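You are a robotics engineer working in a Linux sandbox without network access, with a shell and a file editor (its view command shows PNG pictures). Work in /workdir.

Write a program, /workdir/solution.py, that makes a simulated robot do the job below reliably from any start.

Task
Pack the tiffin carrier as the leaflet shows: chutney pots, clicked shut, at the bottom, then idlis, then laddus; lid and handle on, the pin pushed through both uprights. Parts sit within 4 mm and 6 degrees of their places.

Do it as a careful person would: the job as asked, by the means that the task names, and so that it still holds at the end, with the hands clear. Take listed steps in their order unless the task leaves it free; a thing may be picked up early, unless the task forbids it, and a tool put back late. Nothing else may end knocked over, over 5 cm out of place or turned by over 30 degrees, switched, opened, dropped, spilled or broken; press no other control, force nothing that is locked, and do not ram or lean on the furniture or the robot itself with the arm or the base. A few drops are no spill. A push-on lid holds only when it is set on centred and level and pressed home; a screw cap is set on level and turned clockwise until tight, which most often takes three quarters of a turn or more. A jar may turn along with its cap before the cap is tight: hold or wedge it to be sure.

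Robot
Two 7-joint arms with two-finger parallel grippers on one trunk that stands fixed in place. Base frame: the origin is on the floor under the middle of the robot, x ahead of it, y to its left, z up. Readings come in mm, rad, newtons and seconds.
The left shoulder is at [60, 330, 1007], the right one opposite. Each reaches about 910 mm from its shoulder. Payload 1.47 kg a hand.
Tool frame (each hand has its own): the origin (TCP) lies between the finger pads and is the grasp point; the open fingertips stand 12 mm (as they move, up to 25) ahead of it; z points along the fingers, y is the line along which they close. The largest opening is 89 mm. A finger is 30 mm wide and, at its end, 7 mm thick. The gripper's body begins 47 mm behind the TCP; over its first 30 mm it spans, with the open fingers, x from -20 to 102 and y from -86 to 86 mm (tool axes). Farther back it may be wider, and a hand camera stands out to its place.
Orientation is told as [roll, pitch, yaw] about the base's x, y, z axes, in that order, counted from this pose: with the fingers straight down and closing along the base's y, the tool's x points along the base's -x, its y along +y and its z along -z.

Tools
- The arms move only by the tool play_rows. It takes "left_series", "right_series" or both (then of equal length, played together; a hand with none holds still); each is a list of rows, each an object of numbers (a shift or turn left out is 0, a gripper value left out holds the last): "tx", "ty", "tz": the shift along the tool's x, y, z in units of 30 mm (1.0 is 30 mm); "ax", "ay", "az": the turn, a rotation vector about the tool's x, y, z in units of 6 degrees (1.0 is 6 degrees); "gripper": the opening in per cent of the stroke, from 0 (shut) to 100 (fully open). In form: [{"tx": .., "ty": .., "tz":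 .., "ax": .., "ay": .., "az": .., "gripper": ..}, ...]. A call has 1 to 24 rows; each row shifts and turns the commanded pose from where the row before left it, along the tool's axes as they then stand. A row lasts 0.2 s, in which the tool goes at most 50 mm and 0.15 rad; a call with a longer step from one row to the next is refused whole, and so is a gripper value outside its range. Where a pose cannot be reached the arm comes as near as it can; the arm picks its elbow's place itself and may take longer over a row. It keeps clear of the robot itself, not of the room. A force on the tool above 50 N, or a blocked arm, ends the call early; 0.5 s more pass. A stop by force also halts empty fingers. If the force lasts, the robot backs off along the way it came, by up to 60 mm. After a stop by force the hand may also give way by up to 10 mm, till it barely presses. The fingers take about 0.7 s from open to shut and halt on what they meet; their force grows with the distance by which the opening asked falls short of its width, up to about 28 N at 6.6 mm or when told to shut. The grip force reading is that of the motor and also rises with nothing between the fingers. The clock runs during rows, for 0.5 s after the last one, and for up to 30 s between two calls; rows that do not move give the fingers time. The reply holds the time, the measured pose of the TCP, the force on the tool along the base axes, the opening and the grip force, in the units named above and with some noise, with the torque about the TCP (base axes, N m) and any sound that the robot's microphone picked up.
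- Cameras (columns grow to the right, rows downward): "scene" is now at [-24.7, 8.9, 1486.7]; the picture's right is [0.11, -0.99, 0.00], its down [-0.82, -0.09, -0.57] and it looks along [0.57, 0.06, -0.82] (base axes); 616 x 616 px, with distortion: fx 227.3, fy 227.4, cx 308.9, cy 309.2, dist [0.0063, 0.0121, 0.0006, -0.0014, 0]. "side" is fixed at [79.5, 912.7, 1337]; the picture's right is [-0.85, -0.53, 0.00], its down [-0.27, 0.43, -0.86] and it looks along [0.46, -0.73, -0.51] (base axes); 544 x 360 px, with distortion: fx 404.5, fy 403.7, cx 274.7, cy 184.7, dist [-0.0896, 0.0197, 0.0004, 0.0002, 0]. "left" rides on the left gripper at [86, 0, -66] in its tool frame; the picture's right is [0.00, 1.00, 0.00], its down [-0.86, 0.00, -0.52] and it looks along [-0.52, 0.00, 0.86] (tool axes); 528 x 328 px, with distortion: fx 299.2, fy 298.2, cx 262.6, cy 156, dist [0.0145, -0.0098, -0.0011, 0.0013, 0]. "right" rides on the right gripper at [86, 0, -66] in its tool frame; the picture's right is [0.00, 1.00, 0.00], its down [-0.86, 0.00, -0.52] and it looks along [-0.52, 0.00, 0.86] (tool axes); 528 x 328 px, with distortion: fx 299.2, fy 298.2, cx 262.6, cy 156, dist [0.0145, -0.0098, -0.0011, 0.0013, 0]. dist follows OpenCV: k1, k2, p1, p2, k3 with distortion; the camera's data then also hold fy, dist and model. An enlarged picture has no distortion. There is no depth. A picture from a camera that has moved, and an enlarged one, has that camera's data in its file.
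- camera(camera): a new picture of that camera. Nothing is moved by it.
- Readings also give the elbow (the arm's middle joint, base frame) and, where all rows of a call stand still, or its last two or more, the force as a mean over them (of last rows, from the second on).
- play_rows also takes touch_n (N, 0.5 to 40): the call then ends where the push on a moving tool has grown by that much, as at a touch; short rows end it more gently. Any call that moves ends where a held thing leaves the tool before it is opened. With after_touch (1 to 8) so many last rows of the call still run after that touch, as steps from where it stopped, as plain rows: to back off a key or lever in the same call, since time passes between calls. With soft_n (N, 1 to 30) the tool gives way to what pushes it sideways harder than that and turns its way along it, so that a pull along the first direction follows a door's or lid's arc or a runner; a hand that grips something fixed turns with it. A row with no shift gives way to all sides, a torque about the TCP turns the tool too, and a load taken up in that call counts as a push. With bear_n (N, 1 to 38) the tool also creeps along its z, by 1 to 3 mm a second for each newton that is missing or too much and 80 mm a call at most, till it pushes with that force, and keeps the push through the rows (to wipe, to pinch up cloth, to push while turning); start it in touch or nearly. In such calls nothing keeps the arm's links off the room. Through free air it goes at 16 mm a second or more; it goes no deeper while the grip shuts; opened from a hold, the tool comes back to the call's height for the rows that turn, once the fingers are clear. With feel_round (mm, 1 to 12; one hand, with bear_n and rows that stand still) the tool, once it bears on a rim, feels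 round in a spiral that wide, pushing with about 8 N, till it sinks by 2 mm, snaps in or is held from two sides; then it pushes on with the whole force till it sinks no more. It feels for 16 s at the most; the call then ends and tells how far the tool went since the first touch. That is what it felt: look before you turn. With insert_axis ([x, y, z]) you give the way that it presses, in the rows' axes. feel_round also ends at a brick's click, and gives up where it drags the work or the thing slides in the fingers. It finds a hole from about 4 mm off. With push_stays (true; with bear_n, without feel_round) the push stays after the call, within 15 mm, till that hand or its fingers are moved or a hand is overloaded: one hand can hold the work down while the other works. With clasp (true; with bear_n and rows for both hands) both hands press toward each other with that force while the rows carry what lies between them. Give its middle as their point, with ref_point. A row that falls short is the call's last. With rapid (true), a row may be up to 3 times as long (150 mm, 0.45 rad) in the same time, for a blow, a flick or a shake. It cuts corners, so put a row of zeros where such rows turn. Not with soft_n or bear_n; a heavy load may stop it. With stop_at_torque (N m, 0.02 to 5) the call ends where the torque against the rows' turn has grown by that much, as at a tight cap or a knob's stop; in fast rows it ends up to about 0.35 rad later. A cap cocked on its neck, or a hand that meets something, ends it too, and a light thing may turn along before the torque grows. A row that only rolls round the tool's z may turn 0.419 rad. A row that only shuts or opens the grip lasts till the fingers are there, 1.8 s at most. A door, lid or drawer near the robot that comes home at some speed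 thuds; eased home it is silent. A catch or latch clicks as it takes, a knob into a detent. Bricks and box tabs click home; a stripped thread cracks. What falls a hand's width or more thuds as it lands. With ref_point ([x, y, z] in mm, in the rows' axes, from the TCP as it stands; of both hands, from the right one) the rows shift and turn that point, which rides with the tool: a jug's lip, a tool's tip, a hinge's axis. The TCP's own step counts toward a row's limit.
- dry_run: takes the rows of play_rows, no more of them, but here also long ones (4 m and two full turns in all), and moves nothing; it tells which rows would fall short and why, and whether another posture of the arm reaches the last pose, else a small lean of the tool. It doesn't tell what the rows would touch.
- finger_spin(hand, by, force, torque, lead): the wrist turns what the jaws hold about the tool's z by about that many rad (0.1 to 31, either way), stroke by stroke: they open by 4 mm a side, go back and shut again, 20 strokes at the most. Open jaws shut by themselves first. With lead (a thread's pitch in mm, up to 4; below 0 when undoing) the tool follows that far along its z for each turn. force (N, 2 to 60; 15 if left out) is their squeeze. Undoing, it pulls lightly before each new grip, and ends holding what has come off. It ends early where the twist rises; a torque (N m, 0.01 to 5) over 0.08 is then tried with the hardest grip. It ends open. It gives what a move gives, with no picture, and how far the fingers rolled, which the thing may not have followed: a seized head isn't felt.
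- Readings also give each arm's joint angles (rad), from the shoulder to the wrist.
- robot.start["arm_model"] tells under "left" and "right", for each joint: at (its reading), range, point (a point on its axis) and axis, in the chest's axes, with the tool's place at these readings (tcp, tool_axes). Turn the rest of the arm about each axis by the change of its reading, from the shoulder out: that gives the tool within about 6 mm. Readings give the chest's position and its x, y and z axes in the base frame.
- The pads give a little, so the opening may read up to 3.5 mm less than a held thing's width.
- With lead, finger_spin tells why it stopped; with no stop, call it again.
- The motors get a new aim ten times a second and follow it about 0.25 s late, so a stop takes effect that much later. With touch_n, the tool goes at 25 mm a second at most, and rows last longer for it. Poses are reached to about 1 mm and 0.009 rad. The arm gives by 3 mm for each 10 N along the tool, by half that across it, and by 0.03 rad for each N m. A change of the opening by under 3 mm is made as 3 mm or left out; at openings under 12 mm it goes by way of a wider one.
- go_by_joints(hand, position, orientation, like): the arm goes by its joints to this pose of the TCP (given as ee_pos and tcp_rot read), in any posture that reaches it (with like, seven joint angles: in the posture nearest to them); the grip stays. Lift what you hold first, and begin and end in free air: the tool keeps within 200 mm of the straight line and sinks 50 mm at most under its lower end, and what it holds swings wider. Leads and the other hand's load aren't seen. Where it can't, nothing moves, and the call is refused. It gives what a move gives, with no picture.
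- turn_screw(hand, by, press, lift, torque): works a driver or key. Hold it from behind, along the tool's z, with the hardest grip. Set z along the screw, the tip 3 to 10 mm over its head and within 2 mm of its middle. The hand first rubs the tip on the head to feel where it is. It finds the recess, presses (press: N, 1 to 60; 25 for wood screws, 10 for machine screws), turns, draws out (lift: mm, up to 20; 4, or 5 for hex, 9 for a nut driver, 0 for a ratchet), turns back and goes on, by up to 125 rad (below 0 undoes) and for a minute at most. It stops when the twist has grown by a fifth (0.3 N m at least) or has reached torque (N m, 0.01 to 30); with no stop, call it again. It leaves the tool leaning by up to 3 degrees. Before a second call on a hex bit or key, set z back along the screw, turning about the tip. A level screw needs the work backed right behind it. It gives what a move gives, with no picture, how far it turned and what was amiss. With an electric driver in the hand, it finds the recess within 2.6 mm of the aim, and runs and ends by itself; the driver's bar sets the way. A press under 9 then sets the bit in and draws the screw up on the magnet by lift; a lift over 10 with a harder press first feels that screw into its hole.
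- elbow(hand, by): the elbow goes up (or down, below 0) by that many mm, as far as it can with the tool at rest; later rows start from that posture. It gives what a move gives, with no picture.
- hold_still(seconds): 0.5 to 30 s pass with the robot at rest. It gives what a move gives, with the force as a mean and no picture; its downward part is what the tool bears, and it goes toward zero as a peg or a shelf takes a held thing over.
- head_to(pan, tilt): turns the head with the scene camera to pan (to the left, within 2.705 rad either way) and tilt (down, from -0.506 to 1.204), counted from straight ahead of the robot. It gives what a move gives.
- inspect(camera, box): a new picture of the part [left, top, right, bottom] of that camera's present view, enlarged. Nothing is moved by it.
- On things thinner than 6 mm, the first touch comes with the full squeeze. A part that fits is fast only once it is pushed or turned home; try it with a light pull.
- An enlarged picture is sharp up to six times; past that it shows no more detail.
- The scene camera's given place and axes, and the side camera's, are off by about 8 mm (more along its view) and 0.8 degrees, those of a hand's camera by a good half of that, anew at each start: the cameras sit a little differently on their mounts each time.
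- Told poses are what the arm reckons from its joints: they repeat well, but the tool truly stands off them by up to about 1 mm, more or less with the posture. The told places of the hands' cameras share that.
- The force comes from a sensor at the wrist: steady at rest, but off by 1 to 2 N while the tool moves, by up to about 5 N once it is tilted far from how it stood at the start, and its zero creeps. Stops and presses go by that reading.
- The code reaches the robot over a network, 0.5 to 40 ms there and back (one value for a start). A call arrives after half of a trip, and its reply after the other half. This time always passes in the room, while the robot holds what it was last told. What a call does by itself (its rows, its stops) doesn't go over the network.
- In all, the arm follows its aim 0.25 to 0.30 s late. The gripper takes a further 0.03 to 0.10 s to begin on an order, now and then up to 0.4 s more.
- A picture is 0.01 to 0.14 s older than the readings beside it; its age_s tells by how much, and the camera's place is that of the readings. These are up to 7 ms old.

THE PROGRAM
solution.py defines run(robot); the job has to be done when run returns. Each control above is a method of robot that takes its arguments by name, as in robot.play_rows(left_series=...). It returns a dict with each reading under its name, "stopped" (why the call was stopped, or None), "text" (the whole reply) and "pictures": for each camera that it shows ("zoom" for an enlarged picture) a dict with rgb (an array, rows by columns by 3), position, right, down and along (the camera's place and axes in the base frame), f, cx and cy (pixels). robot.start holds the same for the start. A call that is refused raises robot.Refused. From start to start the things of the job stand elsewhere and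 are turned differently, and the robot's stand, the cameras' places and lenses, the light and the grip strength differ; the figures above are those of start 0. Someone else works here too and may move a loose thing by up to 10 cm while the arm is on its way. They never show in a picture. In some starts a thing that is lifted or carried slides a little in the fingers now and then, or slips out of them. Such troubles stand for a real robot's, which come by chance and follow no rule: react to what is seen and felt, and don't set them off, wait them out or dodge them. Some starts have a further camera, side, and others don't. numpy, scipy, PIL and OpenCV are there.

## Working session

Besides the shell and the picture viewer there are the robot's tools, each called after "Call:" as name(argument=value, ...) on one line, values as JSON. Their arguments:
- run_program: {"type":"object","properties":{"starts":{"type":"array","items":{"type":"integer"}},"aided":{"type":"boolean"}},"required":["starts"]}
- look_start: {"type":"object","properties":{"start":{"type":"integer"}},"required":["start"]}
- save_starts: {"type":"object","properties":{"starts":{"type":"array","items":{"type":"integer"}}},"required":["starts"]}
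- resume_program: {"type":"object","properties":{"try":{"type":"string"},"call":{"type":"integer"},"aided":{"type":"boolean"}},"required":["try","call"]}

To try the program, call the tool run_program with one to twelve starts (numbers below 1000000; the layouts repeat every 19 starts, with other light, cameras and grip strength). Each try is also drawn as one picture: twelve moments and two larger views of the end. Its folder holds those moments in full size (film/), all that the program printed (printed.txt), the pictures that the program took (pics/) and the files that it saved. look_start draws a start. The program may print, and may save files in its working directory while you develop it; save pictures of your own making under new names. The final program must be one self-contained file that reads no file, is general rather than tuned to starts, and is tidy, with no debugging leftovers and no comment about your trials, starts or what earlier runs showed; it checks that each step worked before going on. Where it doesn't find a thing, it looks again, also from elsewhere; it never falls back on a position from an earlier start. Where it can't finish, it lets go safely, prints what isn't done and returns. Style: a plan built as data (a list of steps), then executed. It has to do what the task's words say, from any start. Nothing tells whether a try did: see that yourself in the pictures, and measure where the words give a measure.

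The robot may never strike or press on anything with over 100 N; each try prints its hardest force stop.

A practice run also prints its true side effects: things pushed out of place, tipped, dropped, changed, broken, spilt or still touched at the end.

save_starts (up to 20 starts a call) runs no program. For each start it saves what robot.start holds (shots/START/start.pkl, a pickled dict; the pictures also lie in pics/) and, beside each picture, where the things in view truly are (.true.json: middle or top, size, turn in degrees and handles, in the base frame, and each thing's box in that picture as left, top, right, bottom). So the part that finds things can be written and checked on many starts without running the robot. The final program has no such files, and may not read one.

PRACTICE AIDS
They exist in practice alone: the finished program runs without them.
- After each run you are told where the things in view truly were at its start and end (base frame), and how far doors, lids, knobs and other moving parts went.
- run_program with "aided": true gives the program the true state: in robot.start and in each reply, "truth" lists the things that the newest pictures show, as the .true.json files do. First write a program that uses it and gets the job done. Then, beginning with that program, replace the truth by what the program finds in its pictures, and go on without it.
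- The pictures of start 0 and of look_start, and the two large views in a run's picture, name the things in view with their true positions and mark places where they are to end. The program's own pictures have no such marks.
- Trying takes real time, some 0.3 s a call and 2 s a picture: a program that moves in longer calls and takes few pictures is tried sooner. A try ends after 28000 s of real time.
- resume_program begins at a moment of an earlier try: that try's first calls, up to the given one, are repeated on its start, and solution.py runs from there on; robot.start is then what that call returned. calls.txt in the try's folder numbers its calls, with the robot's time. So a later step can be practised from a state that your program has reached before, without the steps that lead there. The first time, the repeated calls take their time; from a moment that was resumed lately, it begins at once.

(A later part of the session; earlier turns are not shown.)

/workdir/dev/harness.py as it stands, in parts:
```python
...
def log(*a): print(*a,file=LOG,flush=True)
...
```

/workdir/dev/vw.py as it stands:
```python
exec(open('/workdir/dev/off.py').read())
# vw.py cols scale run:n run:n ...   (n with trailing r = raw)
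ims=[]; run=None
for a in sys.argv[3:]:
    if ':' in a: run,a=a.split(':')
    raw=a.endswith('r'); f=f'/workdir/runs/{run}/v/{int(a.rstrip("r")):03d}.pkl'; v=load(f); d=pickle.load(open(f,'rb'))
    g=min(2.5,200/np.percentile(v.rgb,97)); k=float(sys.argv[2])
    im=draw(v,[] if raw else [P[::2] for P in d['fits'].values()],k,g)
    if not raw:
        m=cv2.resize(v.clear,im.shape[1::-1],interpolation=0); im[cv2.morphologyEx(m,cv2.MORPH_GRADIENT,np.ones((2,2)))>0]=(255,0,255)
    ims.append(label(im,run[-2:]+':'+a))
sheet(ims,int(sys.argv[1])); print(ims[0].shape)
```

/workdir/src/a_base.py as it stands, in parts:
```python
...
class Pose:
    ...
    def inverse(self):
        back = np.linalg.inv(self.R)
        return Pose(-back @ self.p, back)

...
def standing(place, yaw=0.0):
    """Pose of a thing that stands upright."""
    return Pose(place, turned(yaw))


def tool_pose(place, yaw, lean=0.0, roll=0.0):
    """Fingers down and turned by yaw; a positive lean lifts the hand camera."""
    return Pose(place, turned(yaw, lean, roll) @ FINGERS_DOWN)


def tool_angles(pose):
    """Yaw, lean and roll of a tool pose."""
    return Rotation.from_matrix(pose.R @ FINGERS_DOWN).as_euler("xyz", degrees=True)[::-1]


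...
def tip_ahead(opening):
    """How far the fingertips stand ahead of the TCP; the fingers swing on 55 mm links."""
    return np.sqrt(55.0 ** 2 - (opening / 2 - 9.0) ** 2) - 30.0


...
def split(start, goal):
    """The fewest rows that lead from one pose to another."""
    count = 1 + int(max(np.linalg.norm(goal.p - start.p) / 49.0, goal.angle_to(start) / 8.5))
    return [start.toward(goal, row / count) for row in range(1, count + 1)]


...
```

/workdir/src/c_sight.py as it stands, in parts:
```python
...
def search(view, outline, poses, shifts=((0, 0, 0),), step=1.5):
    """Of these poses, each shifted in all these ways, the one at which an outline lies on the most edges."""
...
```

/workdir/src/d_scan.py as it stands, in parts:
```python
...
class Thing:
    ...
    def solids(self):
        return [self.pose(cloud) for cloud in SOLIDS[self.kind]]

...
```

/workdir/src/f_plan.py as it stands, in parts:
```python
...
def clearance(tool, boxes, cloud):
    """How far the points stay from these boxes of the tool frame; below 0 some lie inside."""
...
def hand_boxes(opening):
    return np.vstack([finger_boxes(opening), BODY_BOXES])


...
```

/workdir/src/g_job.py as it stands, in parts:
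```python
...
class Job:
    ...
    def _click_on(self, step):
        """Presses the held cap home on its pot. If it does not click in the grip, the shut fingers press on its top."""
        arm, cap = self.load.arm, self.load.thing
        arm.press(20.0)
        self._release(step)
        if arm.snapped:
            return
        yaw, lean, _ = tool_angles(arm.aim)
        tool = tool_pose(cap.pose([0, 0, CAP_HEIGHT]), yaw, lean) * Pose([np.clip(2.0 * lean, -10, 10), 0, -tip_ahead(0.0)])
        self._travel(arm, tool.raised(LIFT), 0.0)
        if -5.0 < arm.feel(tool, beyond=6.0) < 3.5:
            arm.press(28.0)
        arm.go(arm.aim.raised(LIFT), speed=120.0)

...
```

```bash
cd /workdir; cat > /tmp/k1.py <<'E'
import glob,re,sys
for f in sorted(glob.glob('/workdir/runs/%s/log.txt'%sys.argv[1])):
    step=0;rows=[];out=[];plan=''
    for l in list(open(f)):
        m=re.match(r'===== (\d+)',l)
        if m: step=int(m[1])
        if step not in (6,7,8): continue
        m=re.search(r'plan cap .*\(.(\w).*array\(\[(.*?)\]\), np',l)
        if m: plan=m[1]+re.sub(r'\s+','',m[2])
        m=re.match(r'\d+ play \w 4  t [\d.]+ \[(.*?)\] \[.*?\] F \[(.*?)\] w ([\d.]+)',l)
        if m and float(m[2].split()[2])>3: rows.append((float(m[1].split()[2]),float(m[2].split()[2]),'snap' in l,float(m[3])))
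        elif rows:
            if rows[-1][2] or 'snap' in l: out.append(f"{step}:{'F' if rows[0][3]<5 else ''}ok{max(r[1] for r in rows):.0f}")
            else: out.append(f"{step}:{'F' if rows[0][3]<5 else ''}NO({plan} {max(r[1] for r in rows):.0f}N {rows[0][0]-rows[-1][0]:.1f}mm)")
            rows=[]
    print(f.split('/')[-2],*out)
E
python3 /tmp/k1.py '062*'; python3 /tmp/k1.py '05[34]*' | grep NO; python3 dev/vw.py 3 1.0 062_start130:214r 195r 062_start127:225r 2>&1 | tail -1;  grep -n "PIC left" runs/062_start127/log.txt | awk -F: '{print $2}' | awk '$1>205 && $1<228' | tr '\n' ' '
```

```text
062_start125 6:ok20 7:ok18 8:ok18
062_start126
062_start127 6:NO(1119.3,-8.,0. 18N 6.4mm) 6:ok17 7:NO(3179.5,0.,0. 17N 4.9mm) 7:Fok18 8:ok18
062_start128 6:ok19 7:NO(l179.8,0.,0. 17N 5.0mm) 7:Fok18 8:ok18
062_start129 6:ok18 7:ok17 8:ok19
062_start130 6:NO(1119.8,-8.,0. 18N 6.2mm) 6:ok20 7:ok19 8:ok19
062_start131 6:ok17 7:ok18 8:ok17
062_start132 6:ok19 7:ok19 8:ok18
062_start133 6:ok20 7:ok16 8:ok16
062_start134 6:ok19 7:ok18 8:NO(l-120.,-8.,0. 18N 6.2mm) 8:ok20
062_start135 6:ok17 7:ok20 8:ok17
062_start137 6:ok19 7:NO(l179.7,0.,0. 19N 5.8mm) 7:Fok19 8:ok20
053_start104 6:ok19 7:NO(1120.3,-8.,0. 18N 2.3mm) 7:Fok18 8:ok18
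053_start106 6:NO(r179.3,0.,0. 17N 5.2mm) 6:Fok18 7:NO(1119.3,-8.,0. 18N 5.9mm) 7:Fok16 8:NO(1-120.5,-8.,0. 17N 5.7mm) 8:Fok18
053_start110 6:ok19 7:NO(1116.8,-8.,0. 18N 6.0mm) 7:Fok17 8:ok18
054_start116 6:NO(1179.9,0.,0. 18N 4.9mm) 6:Fok18 7:NO(1119.8,-8.,0. 18N 5.5mm) 7:Fok17 8:ok18
054_start117 6:NO(r-179.5,0.,0. 18N 4.9mm) 6:Fok19 7:ok18 8:ok18
054_start121 6:NO(l-179.6,0.,0. 18N 4.2mm) 6:Fok19 7:ok18 8:ok19
054_start122 6:NO(l-179.9,0.,0. 18N 5.6mm) 6:Fok17 7:ok19 8:ok17
FileNotFoundError: [Errno 2] No such file or directory: '/workdir/runs/062_start127/v/225.pkl'
224 PIC left 
```

```bash
cd /workdir; python3 dev/vw.py 3 1.0 062_start130:214r 062_start127:224r 062_start134:287r 2>&1 | tail -1; for s in 127 134; do grep -B12 -A1 "short [4-9]\.[0-9]$" runs/062_start$s/log.txt | grep -B12 -A1 " w 0.0" | cut -c1-150 | tail -13; done
```

```text
(328, 528, 3)
272 play l 4  t 413.4 [616.6  36.7 797.8] [-120.3   -8.2    1. ] F [ 0.5 -0.1 17.1] w 49.6 27.7 E275,237,1191 
273 play l 4  t 414.8 [616.6  36.9 797.7] [-120.3   -8.2    1.1] F [ 0.4 -0.6 17.8] w 49.6 28.0 E275,238,1192 
274 play l 4  t 416.1 [616.4  37.1 795.7] [-120.4   -8.2    1.3] F [ 1.8 -1.1 17.7] w 49.6 27.7 E275,238,1191 
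275 play l 4  t 417.5 [615.9  37.1 792.1] [-120.4   -8.1    1.2] F [ 2.7 -1.6 15.7] w 49.3 26.3 E276,237,1190 
276 play l 7  t 419.4 [617.7  35.8 793.2] [-120.1   -8.1   -0.1] F [-0.2  0.   0.3] w 49.3 25.9 E279,235,1185 
277 play l 2  t 420.9 [617.7  35.8 793.4] [-120.1   -8.1   -0.1] F [-0.3  0.3  0.3] w 52.7 0.0 E279,235,1185 
278 play l 5  t 422.5 [617.6  36.5 848.5] [-120.1   -8.1   -0.1] F [-0.2 -0.2  0.2] w 52.7 0.1 E264,241,1204 
279 play l 5  t 424.0 [617.6  36.  960.1] [-120.1   -8.1    0. ] F [-0.1 -0.2  0.7] w 52.7 0.1 E249,247,1222 
280 play l 1  t 424.8 [611.   25.6 958.8] [-120.    -8.1   -0.1] F [-0.2  0.5  0.2] w 0.0 22.3 E245,245,1223 
281 play l 5  t 426.3 [612.   25.2 861.3] [-120.    -8.1   -0.1] F [-0.1  0.2  0.6] w 0.0 22.7 E260,238,1206 
282 play l 14 {'touch_n': 4.0} t 429.3 [611.7  25.4 813.9] [-120.    -8.3   -0.1] F [0.6 0.4 1. ] w 0.0 23.3 E270,232,1194 ['stopped in row 9 ']
    short 7.1
283 play l 5  t 430.8 [611.5  24.7 869. ] [-120.    -8.     0.3] F [-0.1 -0.2  0.1] w 0.0 23.0 E257,239,1210 
```

View /tmp/a.png

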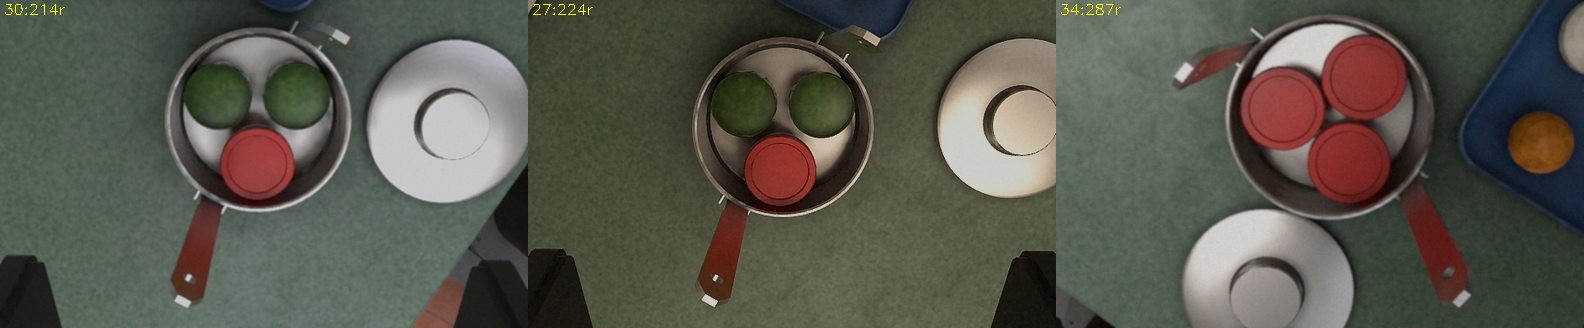

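```bash
cd /workdir; cat > /tmp/k2.py <<'E'
exec(open('/workdir/dev/off.py').read())
import re
np.set_printoptions(precision=1,suppress=True)
for f in sorted(glob.glob('/workdir/runs/05[0-4]*/log.txt')+glob.glob('/workdir/runs/062*/log.txt')):
    step=0; L=list(open(f))
    for i,l in enumerate(L):
        m=re.match(r'===== (\d+)',l)
        if m: step=int(m[1])
        m=re.search(r'fit upright \[(.*?)\] yaw (\S+)',l)
        if m: F=standing([float(x) for x in m[1].split()],float(m[2]))
        m=re.search(r'fit pot \[(.*?)\]',l)
        if m: P=np.array([float(x) for x in m[1].split()])
        m=re.match(r"\d+ play (\w) \d+ \{'touch_n': 4.0\} t [\d.]+ \[(.*?)\] \[(.*?)\] F \[(.*?)\] w 0.0",l)
        if m and step in (6,7,8):
            t=tool_pose([float(x) for x in m[2].split()],*[float(x) for x in m[3].split()]); U=np.vstack(Thing('frame',F).solids[1:])
            loc=t.inverse()(U); B=hand_boxes(0); cl=[clearance(t,b[None],U) for b in B]
            print(f.split('/')[-2][-12:],step,m[1],tool_angles(t).round(),L[i+1].strip(),'clear',np.round(cl,1),'tip over cap',(t([0,0,tip_ahead(0)])-P))
print(hand_boxes(0))
E
python3 /tmp/k2.py; grep -n "BODY_BOXES" -B1 -A8 src/b_shapes.py | head -40
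```

```text
050_start57 6 l [180.   0.   0.] short 0.6 clear [20.  20.  20.  20.  20.  20.  20.  20.  20.9 23.7  6.3  8.2 10.2 12.3 20.  20.  20. ] tip over cap [ 0.2 -0.2 34.6]
050_start63 6 r [176.   0.   0.] short 0.5 clear [20.  20.  20.  20.  20.  20.  20.  20.  23.4 22.1  7.5  9.5 11.5 13.6 20.  20.  20. ] tip over cap [ 0.3  0.5 34.5]
050_start63 7 l [117.  -8.   0.] short 0.5 clear [18.  20.  15.9 20.  12.8 20.  12.3 20.  13.7 20.  -2.  -2.1 -3.8  5.9  8.  11.1  7.9] tip over cap [-3.9  7.6 35.9]
050_start71 6 r [179.   0.   0.] short 0.8 clear [20.  20.  20.  20.  20.  20.  20.  20.  21.2 23.   7.3  9.3 11.3 13.4 20.  20.  20. ] tip over cap [ 0.1  0.8 34.7]
050_start71 6 r [-1. -0. -0.] short 0.9 clear [20.  20.  20.  20.  20.  20.  20.  20.  22.2 21.2  8.1 10.1 12.1 14.2 20.  20.  20. ] tip over cap [ 2.1  0.4 34.8]
050_start71 6 l [179.  -8.   0.] short 1.0 clear [20.  20.  20.  20.  20.  20.  20.  20.  21.7 21.4  8.3 10.3 12.4 16.  20.  20.  20. ] tip over cap [-5.1  3.2 36.4]
050_start71 6 l [179.  -0.  -0.] short 0.4 clear [20.  20.  20.  20.  20.  20.  20.  20.  23.6 21.9  7.3  9.2 11.  13.1 20.  20.  20. ] tip over cap [ 8.9  1.7 34.3]
050_start71 6 l [179.  -0.   0.] short 0.6 clear [20.  20.  20.  20.  20.  20.  20.  20.  23.3 21.9  7.7  9.8 12.  14.2 20.  20.  20. ] tip over cap [ 4.   1.1 34.5]
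050_start71 6 r [-1.  0.  0.] short 1.1 clear [20.  20.  20.  20.  20.  20.  20.  20.  22.1 22.9  8.   9.9 11.9 14.1 20.  20.  20. ] tip over cap [ 1.5 -0.5 35. ]
050_start71 6 r [-1.  8. -0.] short 1.6 clear [20.  20.  20.  20.  20.  20.  20.  20.  20.8 21.4  8.2 10.2 12.3 16.1 20.  20.  20. ] tip over cap [-12.9   1.9  37. ]
050_start72 8 l [165.  -8.  -0.] short 1.1 clear [20.  16.5 20.  14.2 21.  11.1 20.  10.6 20.  12.6 -2.9 -3.2 -4.9  6.2  8.3 11.5  6.3] tip over cap [-8.6  1.5 36.5]
050_start75 7 l [115.  -8.   0.] short 1.5 clear [18.  20.  15.5 20.  12.3 20.  11.8 20.  13.2 20.  -2.4 -2.7 -4.4  6.8  7.5 10.6  7.8] tip over cap [-4.   8.9 36.9]
050_start79 6 r [179.   0.  -0.] short 1.2 clear [20.  20.  20.  20.  20.  20.  20.  20.  21.  23.6  6.7  8.8 10.8 13.1 20.  20.  20. ] tip over cap [ 0.1  0.3 35.1]
050_start83 6 l [179.   0.   0.] short 0.4 clear [20.  20.  20.  20.  20.  20.  20.  20.  19.8 22.2  6.9  8.8 10.8 12.9 20.  20.  20. ] tip over cap [-0.7 -0.2 34.3]
051_start71 6 r [-180.    0.   -0.] short 0.4 clear [20.  20.  20.  20.  20.  20.  20.  20.  22.  22.   8.   9.9 11.8 13.9 20.  20.  20. ] tip over cap [ 0.3 -0.8 34.3]
052_start86 6 l [179.   0.  -0.] short 0.7 clear [20.  20.  20.  20.  20.  20.  20.  20.  22.2 22.   8.  10.  11.9 14.  20.  20.  20. ] tip over cap [ 0.1  0.2 34.7]
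052_start87 6 r [-180.    0.    0.] short 0.7 clear [20.  20.  20.  20.  20.  20.  20.  20.  22.1 22.6  8.4 10.4 12.4 14.5 20.  20.  20. ] tip over cap [ 0.1  0.9 34.6]
052_start88 7 l [120.  -8.  -0.] short 1.3 clear [17.5 20.  15.1 20.  12.  22.2 11.5 20.  12.8 20.  -2.8 -3.2 -4.9  6.7  7.9 10.9  8.1] tip over cap [-4.3  7.1 36.7]
052_start89 6 l [180.   0.  -0.] short 1.3 clear [20.  20.  20.  20.  20.  20.  20.  20.  22.4 22.3  8.3 10.3 12.3 14.5 20.  20.  20. ] tip over cap [-0.2  0.1 35.2]
052_start91 7 l [120.  -8.   0.] short 1.7 clear [14.2 20.  12.7 20.   9.7 18.9  9.3 20.  12.4 20.  -3.4 -3.1 -5.4  7.   9.9 12.9  4.5] tip over cap [-5.1  9.1 37.2]
052_start91 8 l [-119.   -8.    0.] short 1.8 clear [20.  16.6 20.  14.2 21.1 10.9 20.  10.4 20.  12.2 -3.7 -3.6 -6.   6.9  8.7 11.7  7.1] tip over cap [-4.7 -8.3 37.2]
052_start97 6 l [180.   0.   0.] short 0.5 clear [20.  20.  20.  20.  20.  20.  20.  20.  23.3 22.   7.2  9.2 11.2 13.3 20.  20.  20. ] tip over cap [ 1.2 -0.1 34.5]
052_start98 6 r [ 1. -0.  0.] short 0.1 clear [20.  20.  20.  20.  20.  20.  20.  20.  21.8 21.9  8.3 10.3 12.3 14.4 20.  20.  20. ] tip over cap [-0.8  0.  34.1]
052_start99 6 r [180.   4.   0.] short 1.3 clear [20.  20.  20.  20.  20.  20.  20.  20.  23.7 23.1  7.5  9.4 11.4 13.4 20.  20.  20. ] tip over cap [ 7.6 -0.1 35.8]
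053_start104 7 l [120.  -8.  -0.] short 1.3 clear [15.1 20.  13.8 20.  10.9 20.2 10.4 20.  13.  20.  -2.7 -3.1 -4.9  6.8  9.5 12.4  6. ] tip over cap [-4.4  8.2 36.7]
053_start106 6 r [179.   0.  -0.] short 0.6 clear [20.  20.  20.  20.  20.  20.  20.  20.  22.7 21.5  7.4  9.4 11.3 13.4 20.  20.  20. ] tip over cap [ 0.1  0.  34.6]
053_start106 7 l [119.  -8.   0.] short 1.3 clear [15.2 20.  14.3 20.  11.5 20.4 11.  20.  13.9 20.  -1.8 -2.  -3.8  6.7  9.8 12.8  5.2] tip over cap [-3.4  7.6 36.7]
053_start106 8 l [-121.   -8.    0.] short 1.2 clear [20.  15.1 20.  13.6 20.  10.6 20.  10.  20.  12.7 -3.  -3.3 -5.1  6.5 10.3 13.3  5.5] tip over cap [-4.1 -8.7 36.6]
053_start110 7 l [117.  -8.  -0.] short 1.4 clear [16.2 20.  14.9 20.  12.  21.4 11.6 20.  13.9 20.  -1.9 -2.1 -3.9  7.1  8.3 11.2  6.9] tip over cap [-3.7  8.8 36.9]
054_start116 6 l [180.  -0.   0.] short 0.5 clear [20.  20.  20.  20.  20.  20.  20.  20.  22.2 22.5  8.4 10.4 12.3 14.4 20.  20.  20. ] tip over cap [ 0.5 -0.6 34.5]
054_start116 7 l [120.  -8.   0.] short 1.4 clear [16.4 20.  14.3 20.  11.1 21.1 10.6 20.  12.5 20.  -3.2 -3.5 -5.5  6.6  8.3 11.3  6.9] tip over cap [-4.5  8.1 36.8]
054_start117 6 r [-180.    0.    0.] short 0.8 clear [20.  20.  20.  20.  20.  20.  20.  20.  21.9 21.5  8.3 10.3 12.3 14.5 20.  20.  20. ] tip over cap [-0.1 -0.3 34.7]
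054_start121 6 l [-180.    0.   -0.] short 1.2 clear [20.  20.  20.  20.  20.  20.  20.  20.  23.2 21.5  7.3  9.2 11.2 13.4 20.  20.  20. ] tip over cap [ 1.2 -0.3 35.2]
054_start122 6 l [-179.    0.    0.] short 0.2 clear [20.  20.  20.  20.  20.  20.  20.  20.  23.2 20.9  6.5  8.5 10.5 12.5 20.  20.  20. ] tip over cap [ 0.6 -0.4 34.2]
062_start127 6 l [119.  -8.   0.] short 49.0 clear [16.  20.  13.2 20.  10.  20.4  9.6 20.  11.6 20.  -4.3  8.7 20.  20.   8.9 17.2 20. ] tip over cap [-4.6  8.9 84.4]
062_start127 7 l [179.  -0.   0.] short 0.7 clear [20.  20.  20.  20.  20.  20.  20.  20.  21.1 23.5  6.1  8.1 10.1 12.2 20.  20.  20. ] tip over cap [-0.   0.4 34.7]
062_start128 7 l [180.   0.  -0.] short 0.5 clear [20.  20.  20.  20.  20.  20.  20.  20.  23.7 22.2  7.4  9.4 11.3 13.5 20.  20.  20. ] tip over cap [ 2.  -1.  34.5]
062_start130 6 l [120.  -8.   0.] short 6.6 clear [15.8 20.  13.5 20.  10.5 20.4 10.2 20.  12.5 20.  -3.3 -2.9 -5.1 12.   9.7 12.7  6.1] tip over cap [-5.1  8.7 42.1]
062_start134 8 l [-120.   -8.   -0.] short 7.1 clear [20.  16.2 20.  13.1 20.5 10.  20.   9.9 20.  11.6 -3.6 -3.8 -5.4 12.3  9.  12.   6.6] tip over cap [-5.8 -9.9 42.5]
062_start137 7 l [180.   0.   0.] short 0.9 clear [20.  20.  20.  20.  20.  20.  20.  20.  23.1 21.8  7.5  9.5 11.5 13.7 20.  20.  20. ] tip over cap [-0.7 -0.4 34.9]
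[[[ -15.5   -6.7  -15.7]
  [  15.5   -0.    24.3]]

 [[ -15.5    0.   -15.7]
  [  15.5    6.7   24.3]]

 [[  -8.   -14.   -15.7]
  [   8.    -0.    17.3]]

 [[  -8.     0.   -15.7]
  [   8.    14.    17.3]]

 [[ -14.   -17.   -31.7]
  [  14.     4.   -13.7]]

 [[ -14.    -4.   -31.7]
  [  14.    17.   -13.7]]

 [[ -10.   -28.   -41.7]
  [  10.    -0.   -27.7]]

 [[ -10.     0.   -41.7]
  [  10.    28.   -27.7]]

 [[  -6.   -46.   -59.7]
  [   6.    -0.   -37.7]]

 [[  -6.     0.   -59.7]
  [   6.    46.   -37.7]]

 [[ -24.   -52.   -70. ]
  [  29.5   52.   -49. ]]

 [[ -27.   -50.   -90. ]
  [  31.    50.   -70. ]]

 [[ -32.   -48.  -115. ]
  [  33.5   48.   -90. ]]

 [[ -38.   -46.  -290. ]
  [  38.    46.  -115. ]]

 [[  72.   -15.  -104. ]
  [ 110.    15.   -65. ]]

 [[  33.   -12.  -130. ]
  [  85.    12.   -88. ]]

 [[ -59.   -16.  -120. ]
  [ -33.    16.   -83. ]]]
286-
287:BODY_BOXES = np.array([                        # the rest of the hand: body, flange, camera, its stalk, cable box
288-    [[-24, -52, -70], [29.5, 52, -49]], [[-27, -50, -90], [31, 50, -70]], [[-32, -48, -115], [33.5, 48, -90]],
289-    [[-38, -46, -290], [38, 46, -115]], [[72, -15, -104], [110, 15, -65]], [[33, -12, -130], [85, 12, -88]],
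290-    [[-59, -16, -120], [-33, 16, -83]]])
291-
292-
293-def finger_outline(opening):
294-    """The silhouette of the two fingertips, as their own camera sees it."""
295-    half, tip = opening / 2, tip_ahead(opening)
```

```bash
cd /workdir; sed -i 's/Pose(\[np.clip(2.0 \* lean, -10, 10), 0, -tip_ahead(0.0)\])/Pose([0.6 * lean, 0, -tip_ahead(0.0)])/' src/g_job.py; grep -n "0.6 \* lean" src/g_job.py; awk '/===== 7/{f=1} /===== 8/{f=0} f' runs/062_start131/log.txt | grep -v "PIC\|hold\|fit rim\|fit upright" | cut -c1-160 | sed 's/  */ /g' | head -90 | tail -80
```

```text
427:        tool = tool_pose(cap.pose([0, 0, CAP_HEIGHT]), yaw, lean) * Pose([0.6 * lean, 0, -tip_ahead(0.0)])
216 play l 6 t 349.3 [299.3 44.2 957.6] [-6.3 -0.1 0. ] F [0.6 0.7 0. ] w 49.6 27.4 E-7,324,1297 
217 play l 24 t 354.7 [585.5 35.5 958.5] [163.2 0.1 0.1] F [0.6 0.5 0.3] w 49.6 28.3 E231,270,1244 
218 play l 3 t 355.9 [612.7 35.1 958.1] [179.5 0.1 0.2] F [0.4 0.5 0.1] w 49.6 27.5 E248,260,1226 
 held cap moved [0.4 0.1 0. ] turn [0. 0. 0.] sure 0.97 WAS 
223 play l 5 t 359.8 [613.2 34.3 851.6] [179.5 0.1 0.1] F [0.3 0.8 0.1] w 49.6 27.5 E266,255,1207 
 held cap moved [0. 0. 0.] turn [-0. -0. 0.] sure 0.92 WAS 
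 fit pot [616.5 36.3 747.6] yaw -75.4 tilt 0.0 d [-0.6 0.5 0. ] sup 0.94 share 0.45 ERR pot [-0.5 0.3 -0.4] 9 tilt 0
 fit pot [616.5 36.3 747.6] yaw -75.4 tilt 0.0 d [ 0.4 -0. 0. ] sup 0.94 share 0.45 ERR pot [-0.5 0.3 -0.4] 9 tilt 0
230 play l 1 t 364.0 [611.3 35.4 846.7] [179.5 0.1 0.1] F [0.2 0.7 0.2] w 49.6 28.1 E267,256,1207 
231 play l 14 {'touch_n': 4.0} t 366.7 [613.9 34.6 804.8] [179.5 0.1 0.1] F [0.1 0.3 0.9] w 49.6 28.0 E280,250,1191 ['stopped in row 8 ']
 short 8.5
232 play l 1 t 367.5 [613.7 35.1 811.2] [179.5 0.1 0.1] F [ 0.3 0.7 -0.1] w 49.6 28.1 E278,252,1194 
233 play l 1 t 368.3 [613. 34.8 811.1] [180. 0.1 0.1] F [0.3 0.8 0.1] w 49.6 27.8 E277,252,1194 
234 play l 8 {'touch_n': 4.0} t 369.6 [613. 34.9 804.7] [179.9 0. 0.1] F [0.1 0.9 1.5] w 49.6 27.8 E279,250,1191 ['stopped in row 3 ']
 short 8.4
235 play l 1 t 370.4 [612.2 35.6 809.9] [180. 0. 0.1] F [ 0.2 0.8 -0.1] w 49.6 27.6 E277,251,1194 
236 play l 1 t 371.2 [614.2 35.6 810. ] [179.4 0.5 0.1] F [-0.5 0.6 -0.2] w 49.6 28.0 E276,250,1194 
237 play l 8 {'touch_n': 4.0} t 372.4 [614.4 35.3 804.8] [179.5 0.5 0. ] F [0. 0.4 1.2] w 49.6 27.8 E277,250,1193 ['stopped in row 2 ']
 short 8.5
238 play l 1 t 373.3 [614.4 35.4 810.7] [179.9 0.3 0.1] F [-0.1 0.5 -0.3] w 49.6 27.8 E277,251,1194 
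239 play l 1 t 374.1 [614.7 34.6 810.7] [180. -0.2 0.1] F [0. 0.9 0. ] w 49.6 27.9 E278,250,1193 
240 play l 8 {'touch_n': 4.0} t 375.3 [614.7 34.4 804.7] [179.9 -0.2 0.1] F [0.2 0.9 0.8] w 49.6 27.3 E280,250,1191 ['stopped in row 2 ']
 short 8.4
241 play l 1 t 376.1 [613.9 34.7 810.7] [179.9 -0.2 0.1] F [0.1 0.6 0.1] w 49.6 27.8 E278,250,1194 
242 play l 1 t 376.8 [613.6 36.9 810.7] [179.4 0.4 0.1] F [0.2 0.8 0.1] w 49.6 28.0 E276,252,1196 
243 play l 8 {'touch_n': 4.0} t 378.1 [614.1 37. 804.7] [179.4 0.3 0. ] F [0.2 0.6 1.2] w 49.6 27.4 E278,251,1193 ['stopped in row 3 ']
 short 8.4
244 play l 1 t 378.9 [613.4 37. 810.5] [179.5 0.3 0.1] F [ 0.2 0.8 -0.1] w 49.6 27.4 E276,251,1196 
245 play l 6 t 380.7 [613. 35.7 957.5] [179.9 0.1 0.3] F [ 0.2 0.6 -0.3] w 49.6 28.2 E248,257,1227 
 held cap moved [-0. -0. 0.] turn [-0. -0. -0.] sure 0.98 WAS 
250 play l 5 t 384.6 [614.6 34.5 850.2] [179.9 0.1 0.2] F [0.2 0.8 0. ] w 49.6 27.8 E267,253,1205 
 held cap moved [0. 0. 0.] turn [ 0. 0. -0.] sure 0.91 WAS 
 fit pot [617.7 36.1 747.6] yaw -75.3 tilt 0.0 d [-0. 0.3 0. ] sup 0.96 share 0.45 ERR pot [-0.3 0.1 -0.4] 8 tilt 0
 fit pot [617.4 35.9 747.6] yaw -75.3 tilt 0.0 d [0.1 0.1 0. ] sup 0.96 share 0.44 ERR pot [-0.6 -0.1 -0.4] 8 tilt 0
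257 play l 1 t 388.7 [611.8 35.1 846.9] [179.9 0.2 0.3] F [0.3 0.7 0. ] w 49.6 27.9 E265,252,1208 
258 play l 14 {'touch_n': 4.0} t 391.4 [615.2 34.6 804.9] [179.9 0.1 0.2] F [0.1 0.5 0.7] w 49.6 27.7 E277,248,1192 ['stopped in row 8 ']
 short 8.6
259 play l 1 t 392.2 [614.6 34.9 810.9] [179.9 0.1 0.2] F [0.2 0.9 0.2] w 49.6 28.1 E276,249,1194 
260 play l 1 t 393.0 [613.8 34.7 811.1] [179.9 0.1 0.2] F [-0.1 0.8 -0.1] w 49.6 27.7 E276,249,1194 
261 play l 8 {'touch_n': 4.0} t 394.2 [614. 35. 804.8] [179.9 0.1 0.2] F [0.1 0.7 1. ] w 49.6 27.5 E278,247,1193 ['stopped in row 2 ']
 short 8.5
262 play l 1 t 395.0 [613.9 35.2 811. ] [179.9 0.1 0.2] F [-0.1 0.9 0.2] w 49.6 27.9 E275,248,1195 
263 play l 1 t 395.8 [615.3 34.5 810. ] [179.8 0. 0.2] F [-1.8 0.9 -0.6] w 49.6 27.2 E276,247,1193 
264 play l 8 {'touch_n': 4.0} t 396.9 [617. 34.7 804.8] [179.9 0.1 0.2] F [-0.4 0.7 0.7] w 49.6 28.0 E279,246,1191 ['stopped in row 2 ']
 short 8.5
265 play l 1 t 397.7 [616.6 35.1 810.1] [179.9 0.1 0.2] F [0.2 0.8 0.1] w 49.6 27.9 E277,248,1192 
266 play l 1 t 398.5 [614.2 33.3 810.2] [179.4 0.1 -0.3] F [0.2 0.9 0.1] w 49.6 28.0 E276,247,1193 
267 play l 8 {'touch_n': 4.0} t 399.7 [614.8 33.6 804.5] [179.4 0. -0.3] F [0.1 1.1 0.9] w 49.6 28.1 E277,245,1191 ['stopped in row 2 ']
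 short 8.2
268 play l 1 t 400.5 [614.4 34.2 810.8] [179.4 0.1 0.2] F [-0.1 0.9 -0.1] w 49.6 27.2 E276,248,1194 
269 play l 1 t 401.3 [615.3 36.2 810.7] [179.9 0.1 0.2] F [0.2 0.9 0.4] w 49.6 27.5 E275,248,1194 
270 play l 8 {'touch_n': 4.0} t 402.4 [615.1 36.6 804.6] [179.9 0. 0.1] F [-0.1 0.9 0.7] w 49.6 27.9 E277,248,1193 ['stopped in row 2 ']
 short 8.3
271 play l 1 t 403.2 [615. 36. 811.2] [180. 0.1 0.2] F [0.2 0.9 0. ] w 49.6 27.8 E276,248,1194 
!!! TROUBLE the cap does not go down into its place
===== 7 click on cap 2 try 1 call 271 t 403.2 cpu 45
272 play l 4 t 404.6 [614.6 36. 841. ] [179.9 0.1 0.2] F [ 0.3 0.7 -0.2] w 49.6 28.0 E268,250,1203 
273 play l 6 t 406.4 [614.6 36.2 966. ] [179.9 0.1 0.2] F [0.2 0.6 0. ] w 49.6 27.6 E246,255,1226 
274 play l 24 t 411.9 [327.2 42.6 965.8] [10. 0.3 0.2] F [0.1 0.8 0. ] w 49.6 27.6 E17,318,1301 
275 play l 3 t 413.1 [299.8 43.6 966.3] [-6.1 -0.2 0.1] F [0.2 1. 0.1] w 49.6 28.2 E-5,328,1297 
276 play l 6 t 414.9 [299.8 42.7 818.7] [-6. -0.2 0. ] F [0.3 1. 0.1] w 49.6 28.1 E78,294,1302 
277 play l 12 {'touch_n': 4.0} t 418.6 [300.2 43.3 763.2] [-6.1 0.3 0. ] F [0.4 0.9 0.3] w 49.6 27.3 E134,277,1290 ['stopped in row 12 ']
 short -0.1
278 play l 2 t 419.8 [300.2 43.2 763.2] [-6.1 0.3 0. ] F [0.2 0.9 0.2] w 53.6 0.1 E134,277,1290 
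279 play l 5 t 421.4 [299.4 43.2 818.4] [-6.1 0.3 0. ] F [0.3 0.9 0. ] w 53.6 0.0 E78,295,1302 
280 play l 6 t 423.2 [299.1 43.1 958.1] [-6. 0.2 -0.1] F [0.2 0.7 0.3] w 53.6 0.0 E-1,328,1297 
281 play l 19 t 427.6 [ 380.2 339.9 1200.9] [120. 0.2 -0.1] F [ 0. 0.7 -0.1] w 53.6 0.1 E-10,294,1294 
 plan cap [295.8 44.2 739.6] ('right', array([-126.2, 0. , 0. ]), array([-0.3, 0. , 0. ]), np.float64(16.9)) 1.9 s
285 play r 18 t 442.4 [297.2 46.8 958.1] [-126.2 -0.2 -0.1] F [ 0.1 0.1 -0.1] w 63.9 0.0 E48,-282,1301 
286 play r 6 t 444.2 [296.8 46.6 817.3] [-126.2 -0.1 0.1] F [ 0.2 0. -0.2] w 63.9 0.1 E170,-283,1279 
 fit cap [294.4 43.8 739.6] yaw 113.8 tilt 0.0 d [-1.4 -0.3 0. ] sup 0.98 share 1.00 
 fit cap [294.4 43.8 739.6] yaw 113.8 tilt 0.0 d [-0.3 -0.3 0. ] sup 0.98 share 1.00 
289 play r 10 {'touch_n': 4.0} t 448.6 [296.3 46.5 762.7] [-126.3 0. 0.1] F [ 0.6 -0.1 0.1] w 63.9 0.0 E208,-265,1257 
 short -0.6
290 play r 2 t 449.9 [296.3 46.3 763. ] [-126.2 0. 0. ] F [0.2 0.3 0.2] w 49.6 27.3 E207,-266,1257 
291 play r 5 t 451.5 [295.9 46.1 817.9] [-126.2 0. 0. ] F [ 0.3 -0.1 -0.1] w 49.6 28.0 E166,-282,1280 
292 play r 6 t 453.3 [295.7 46. 957.9] [-126.2 0. 0.1] F [ 0.3 0.4 -0.4] w 49.6 27.9 E41,-279,1300 
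293 play r 19 t 457.7 [615.4 35.3 958.1] [-0.4 -0.2 0. ] F [0.3 0.1 0. ] w 49.6 28.0 E304,-253,1158 
 held cap moved [0.6 0.1 0. ] turn [-0. 0. -0.] sure 0.90 WAS 
298 play r 5 t 461.6 [616.1 36.1 851.9] [ 0.2 -0.1 0.2] F [0.1 0.3 0.1] w 49.6 27.6 E323,-273,1132 
```

```bash
cd /workdir; ls; ls runs | tail -20; wc -l src/*.py; cat dev/build.sh
```

```text
dev
pics
runs
shots
solution.py
src
start0
054_start124
055_start115
056_start115
057_start94
058_start119
059_start119
060_start94
061_start119
062_start125
062_start126
062_start127
062_start128
062_start129
062_start130
062_start131
062_start132
062_start133
062_start134
062_start135
062_start137
   403 src/a_base.py
   312 src/b_shapes.py
   339 src/c_sight.py
   182 src/d_scan.py
   261 src/e_world.py
   234 src/f_plan.py
   709 src/g_job.py
  2440 total
#!/bin/bash
# build.sh [clean | STOP [RESUME]]
cd /workdir
python3 - "$@" <<'P'
import sys,glob
s='\n'.join(open(f).read().rstrip('\n')+'\n\n' for f in sorted(glob.glob('src/*.py'))).rstrip('\n')+'\n'
a=sys.argv[1:]
if a[:1]!=['clean']:
    s+=open('dev/harness.py').read()+f"STOP={a[0] if a else 0}; RESUME={(a[1] if len(a)>1 and a[1]!='-' else None)!r}; DROP={a[2] if len(a)>2 else {}}\n"
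compile(s,'s','exec'); open('solution.py','w').write(s); print(s.count('\n'),'lines')
P
```

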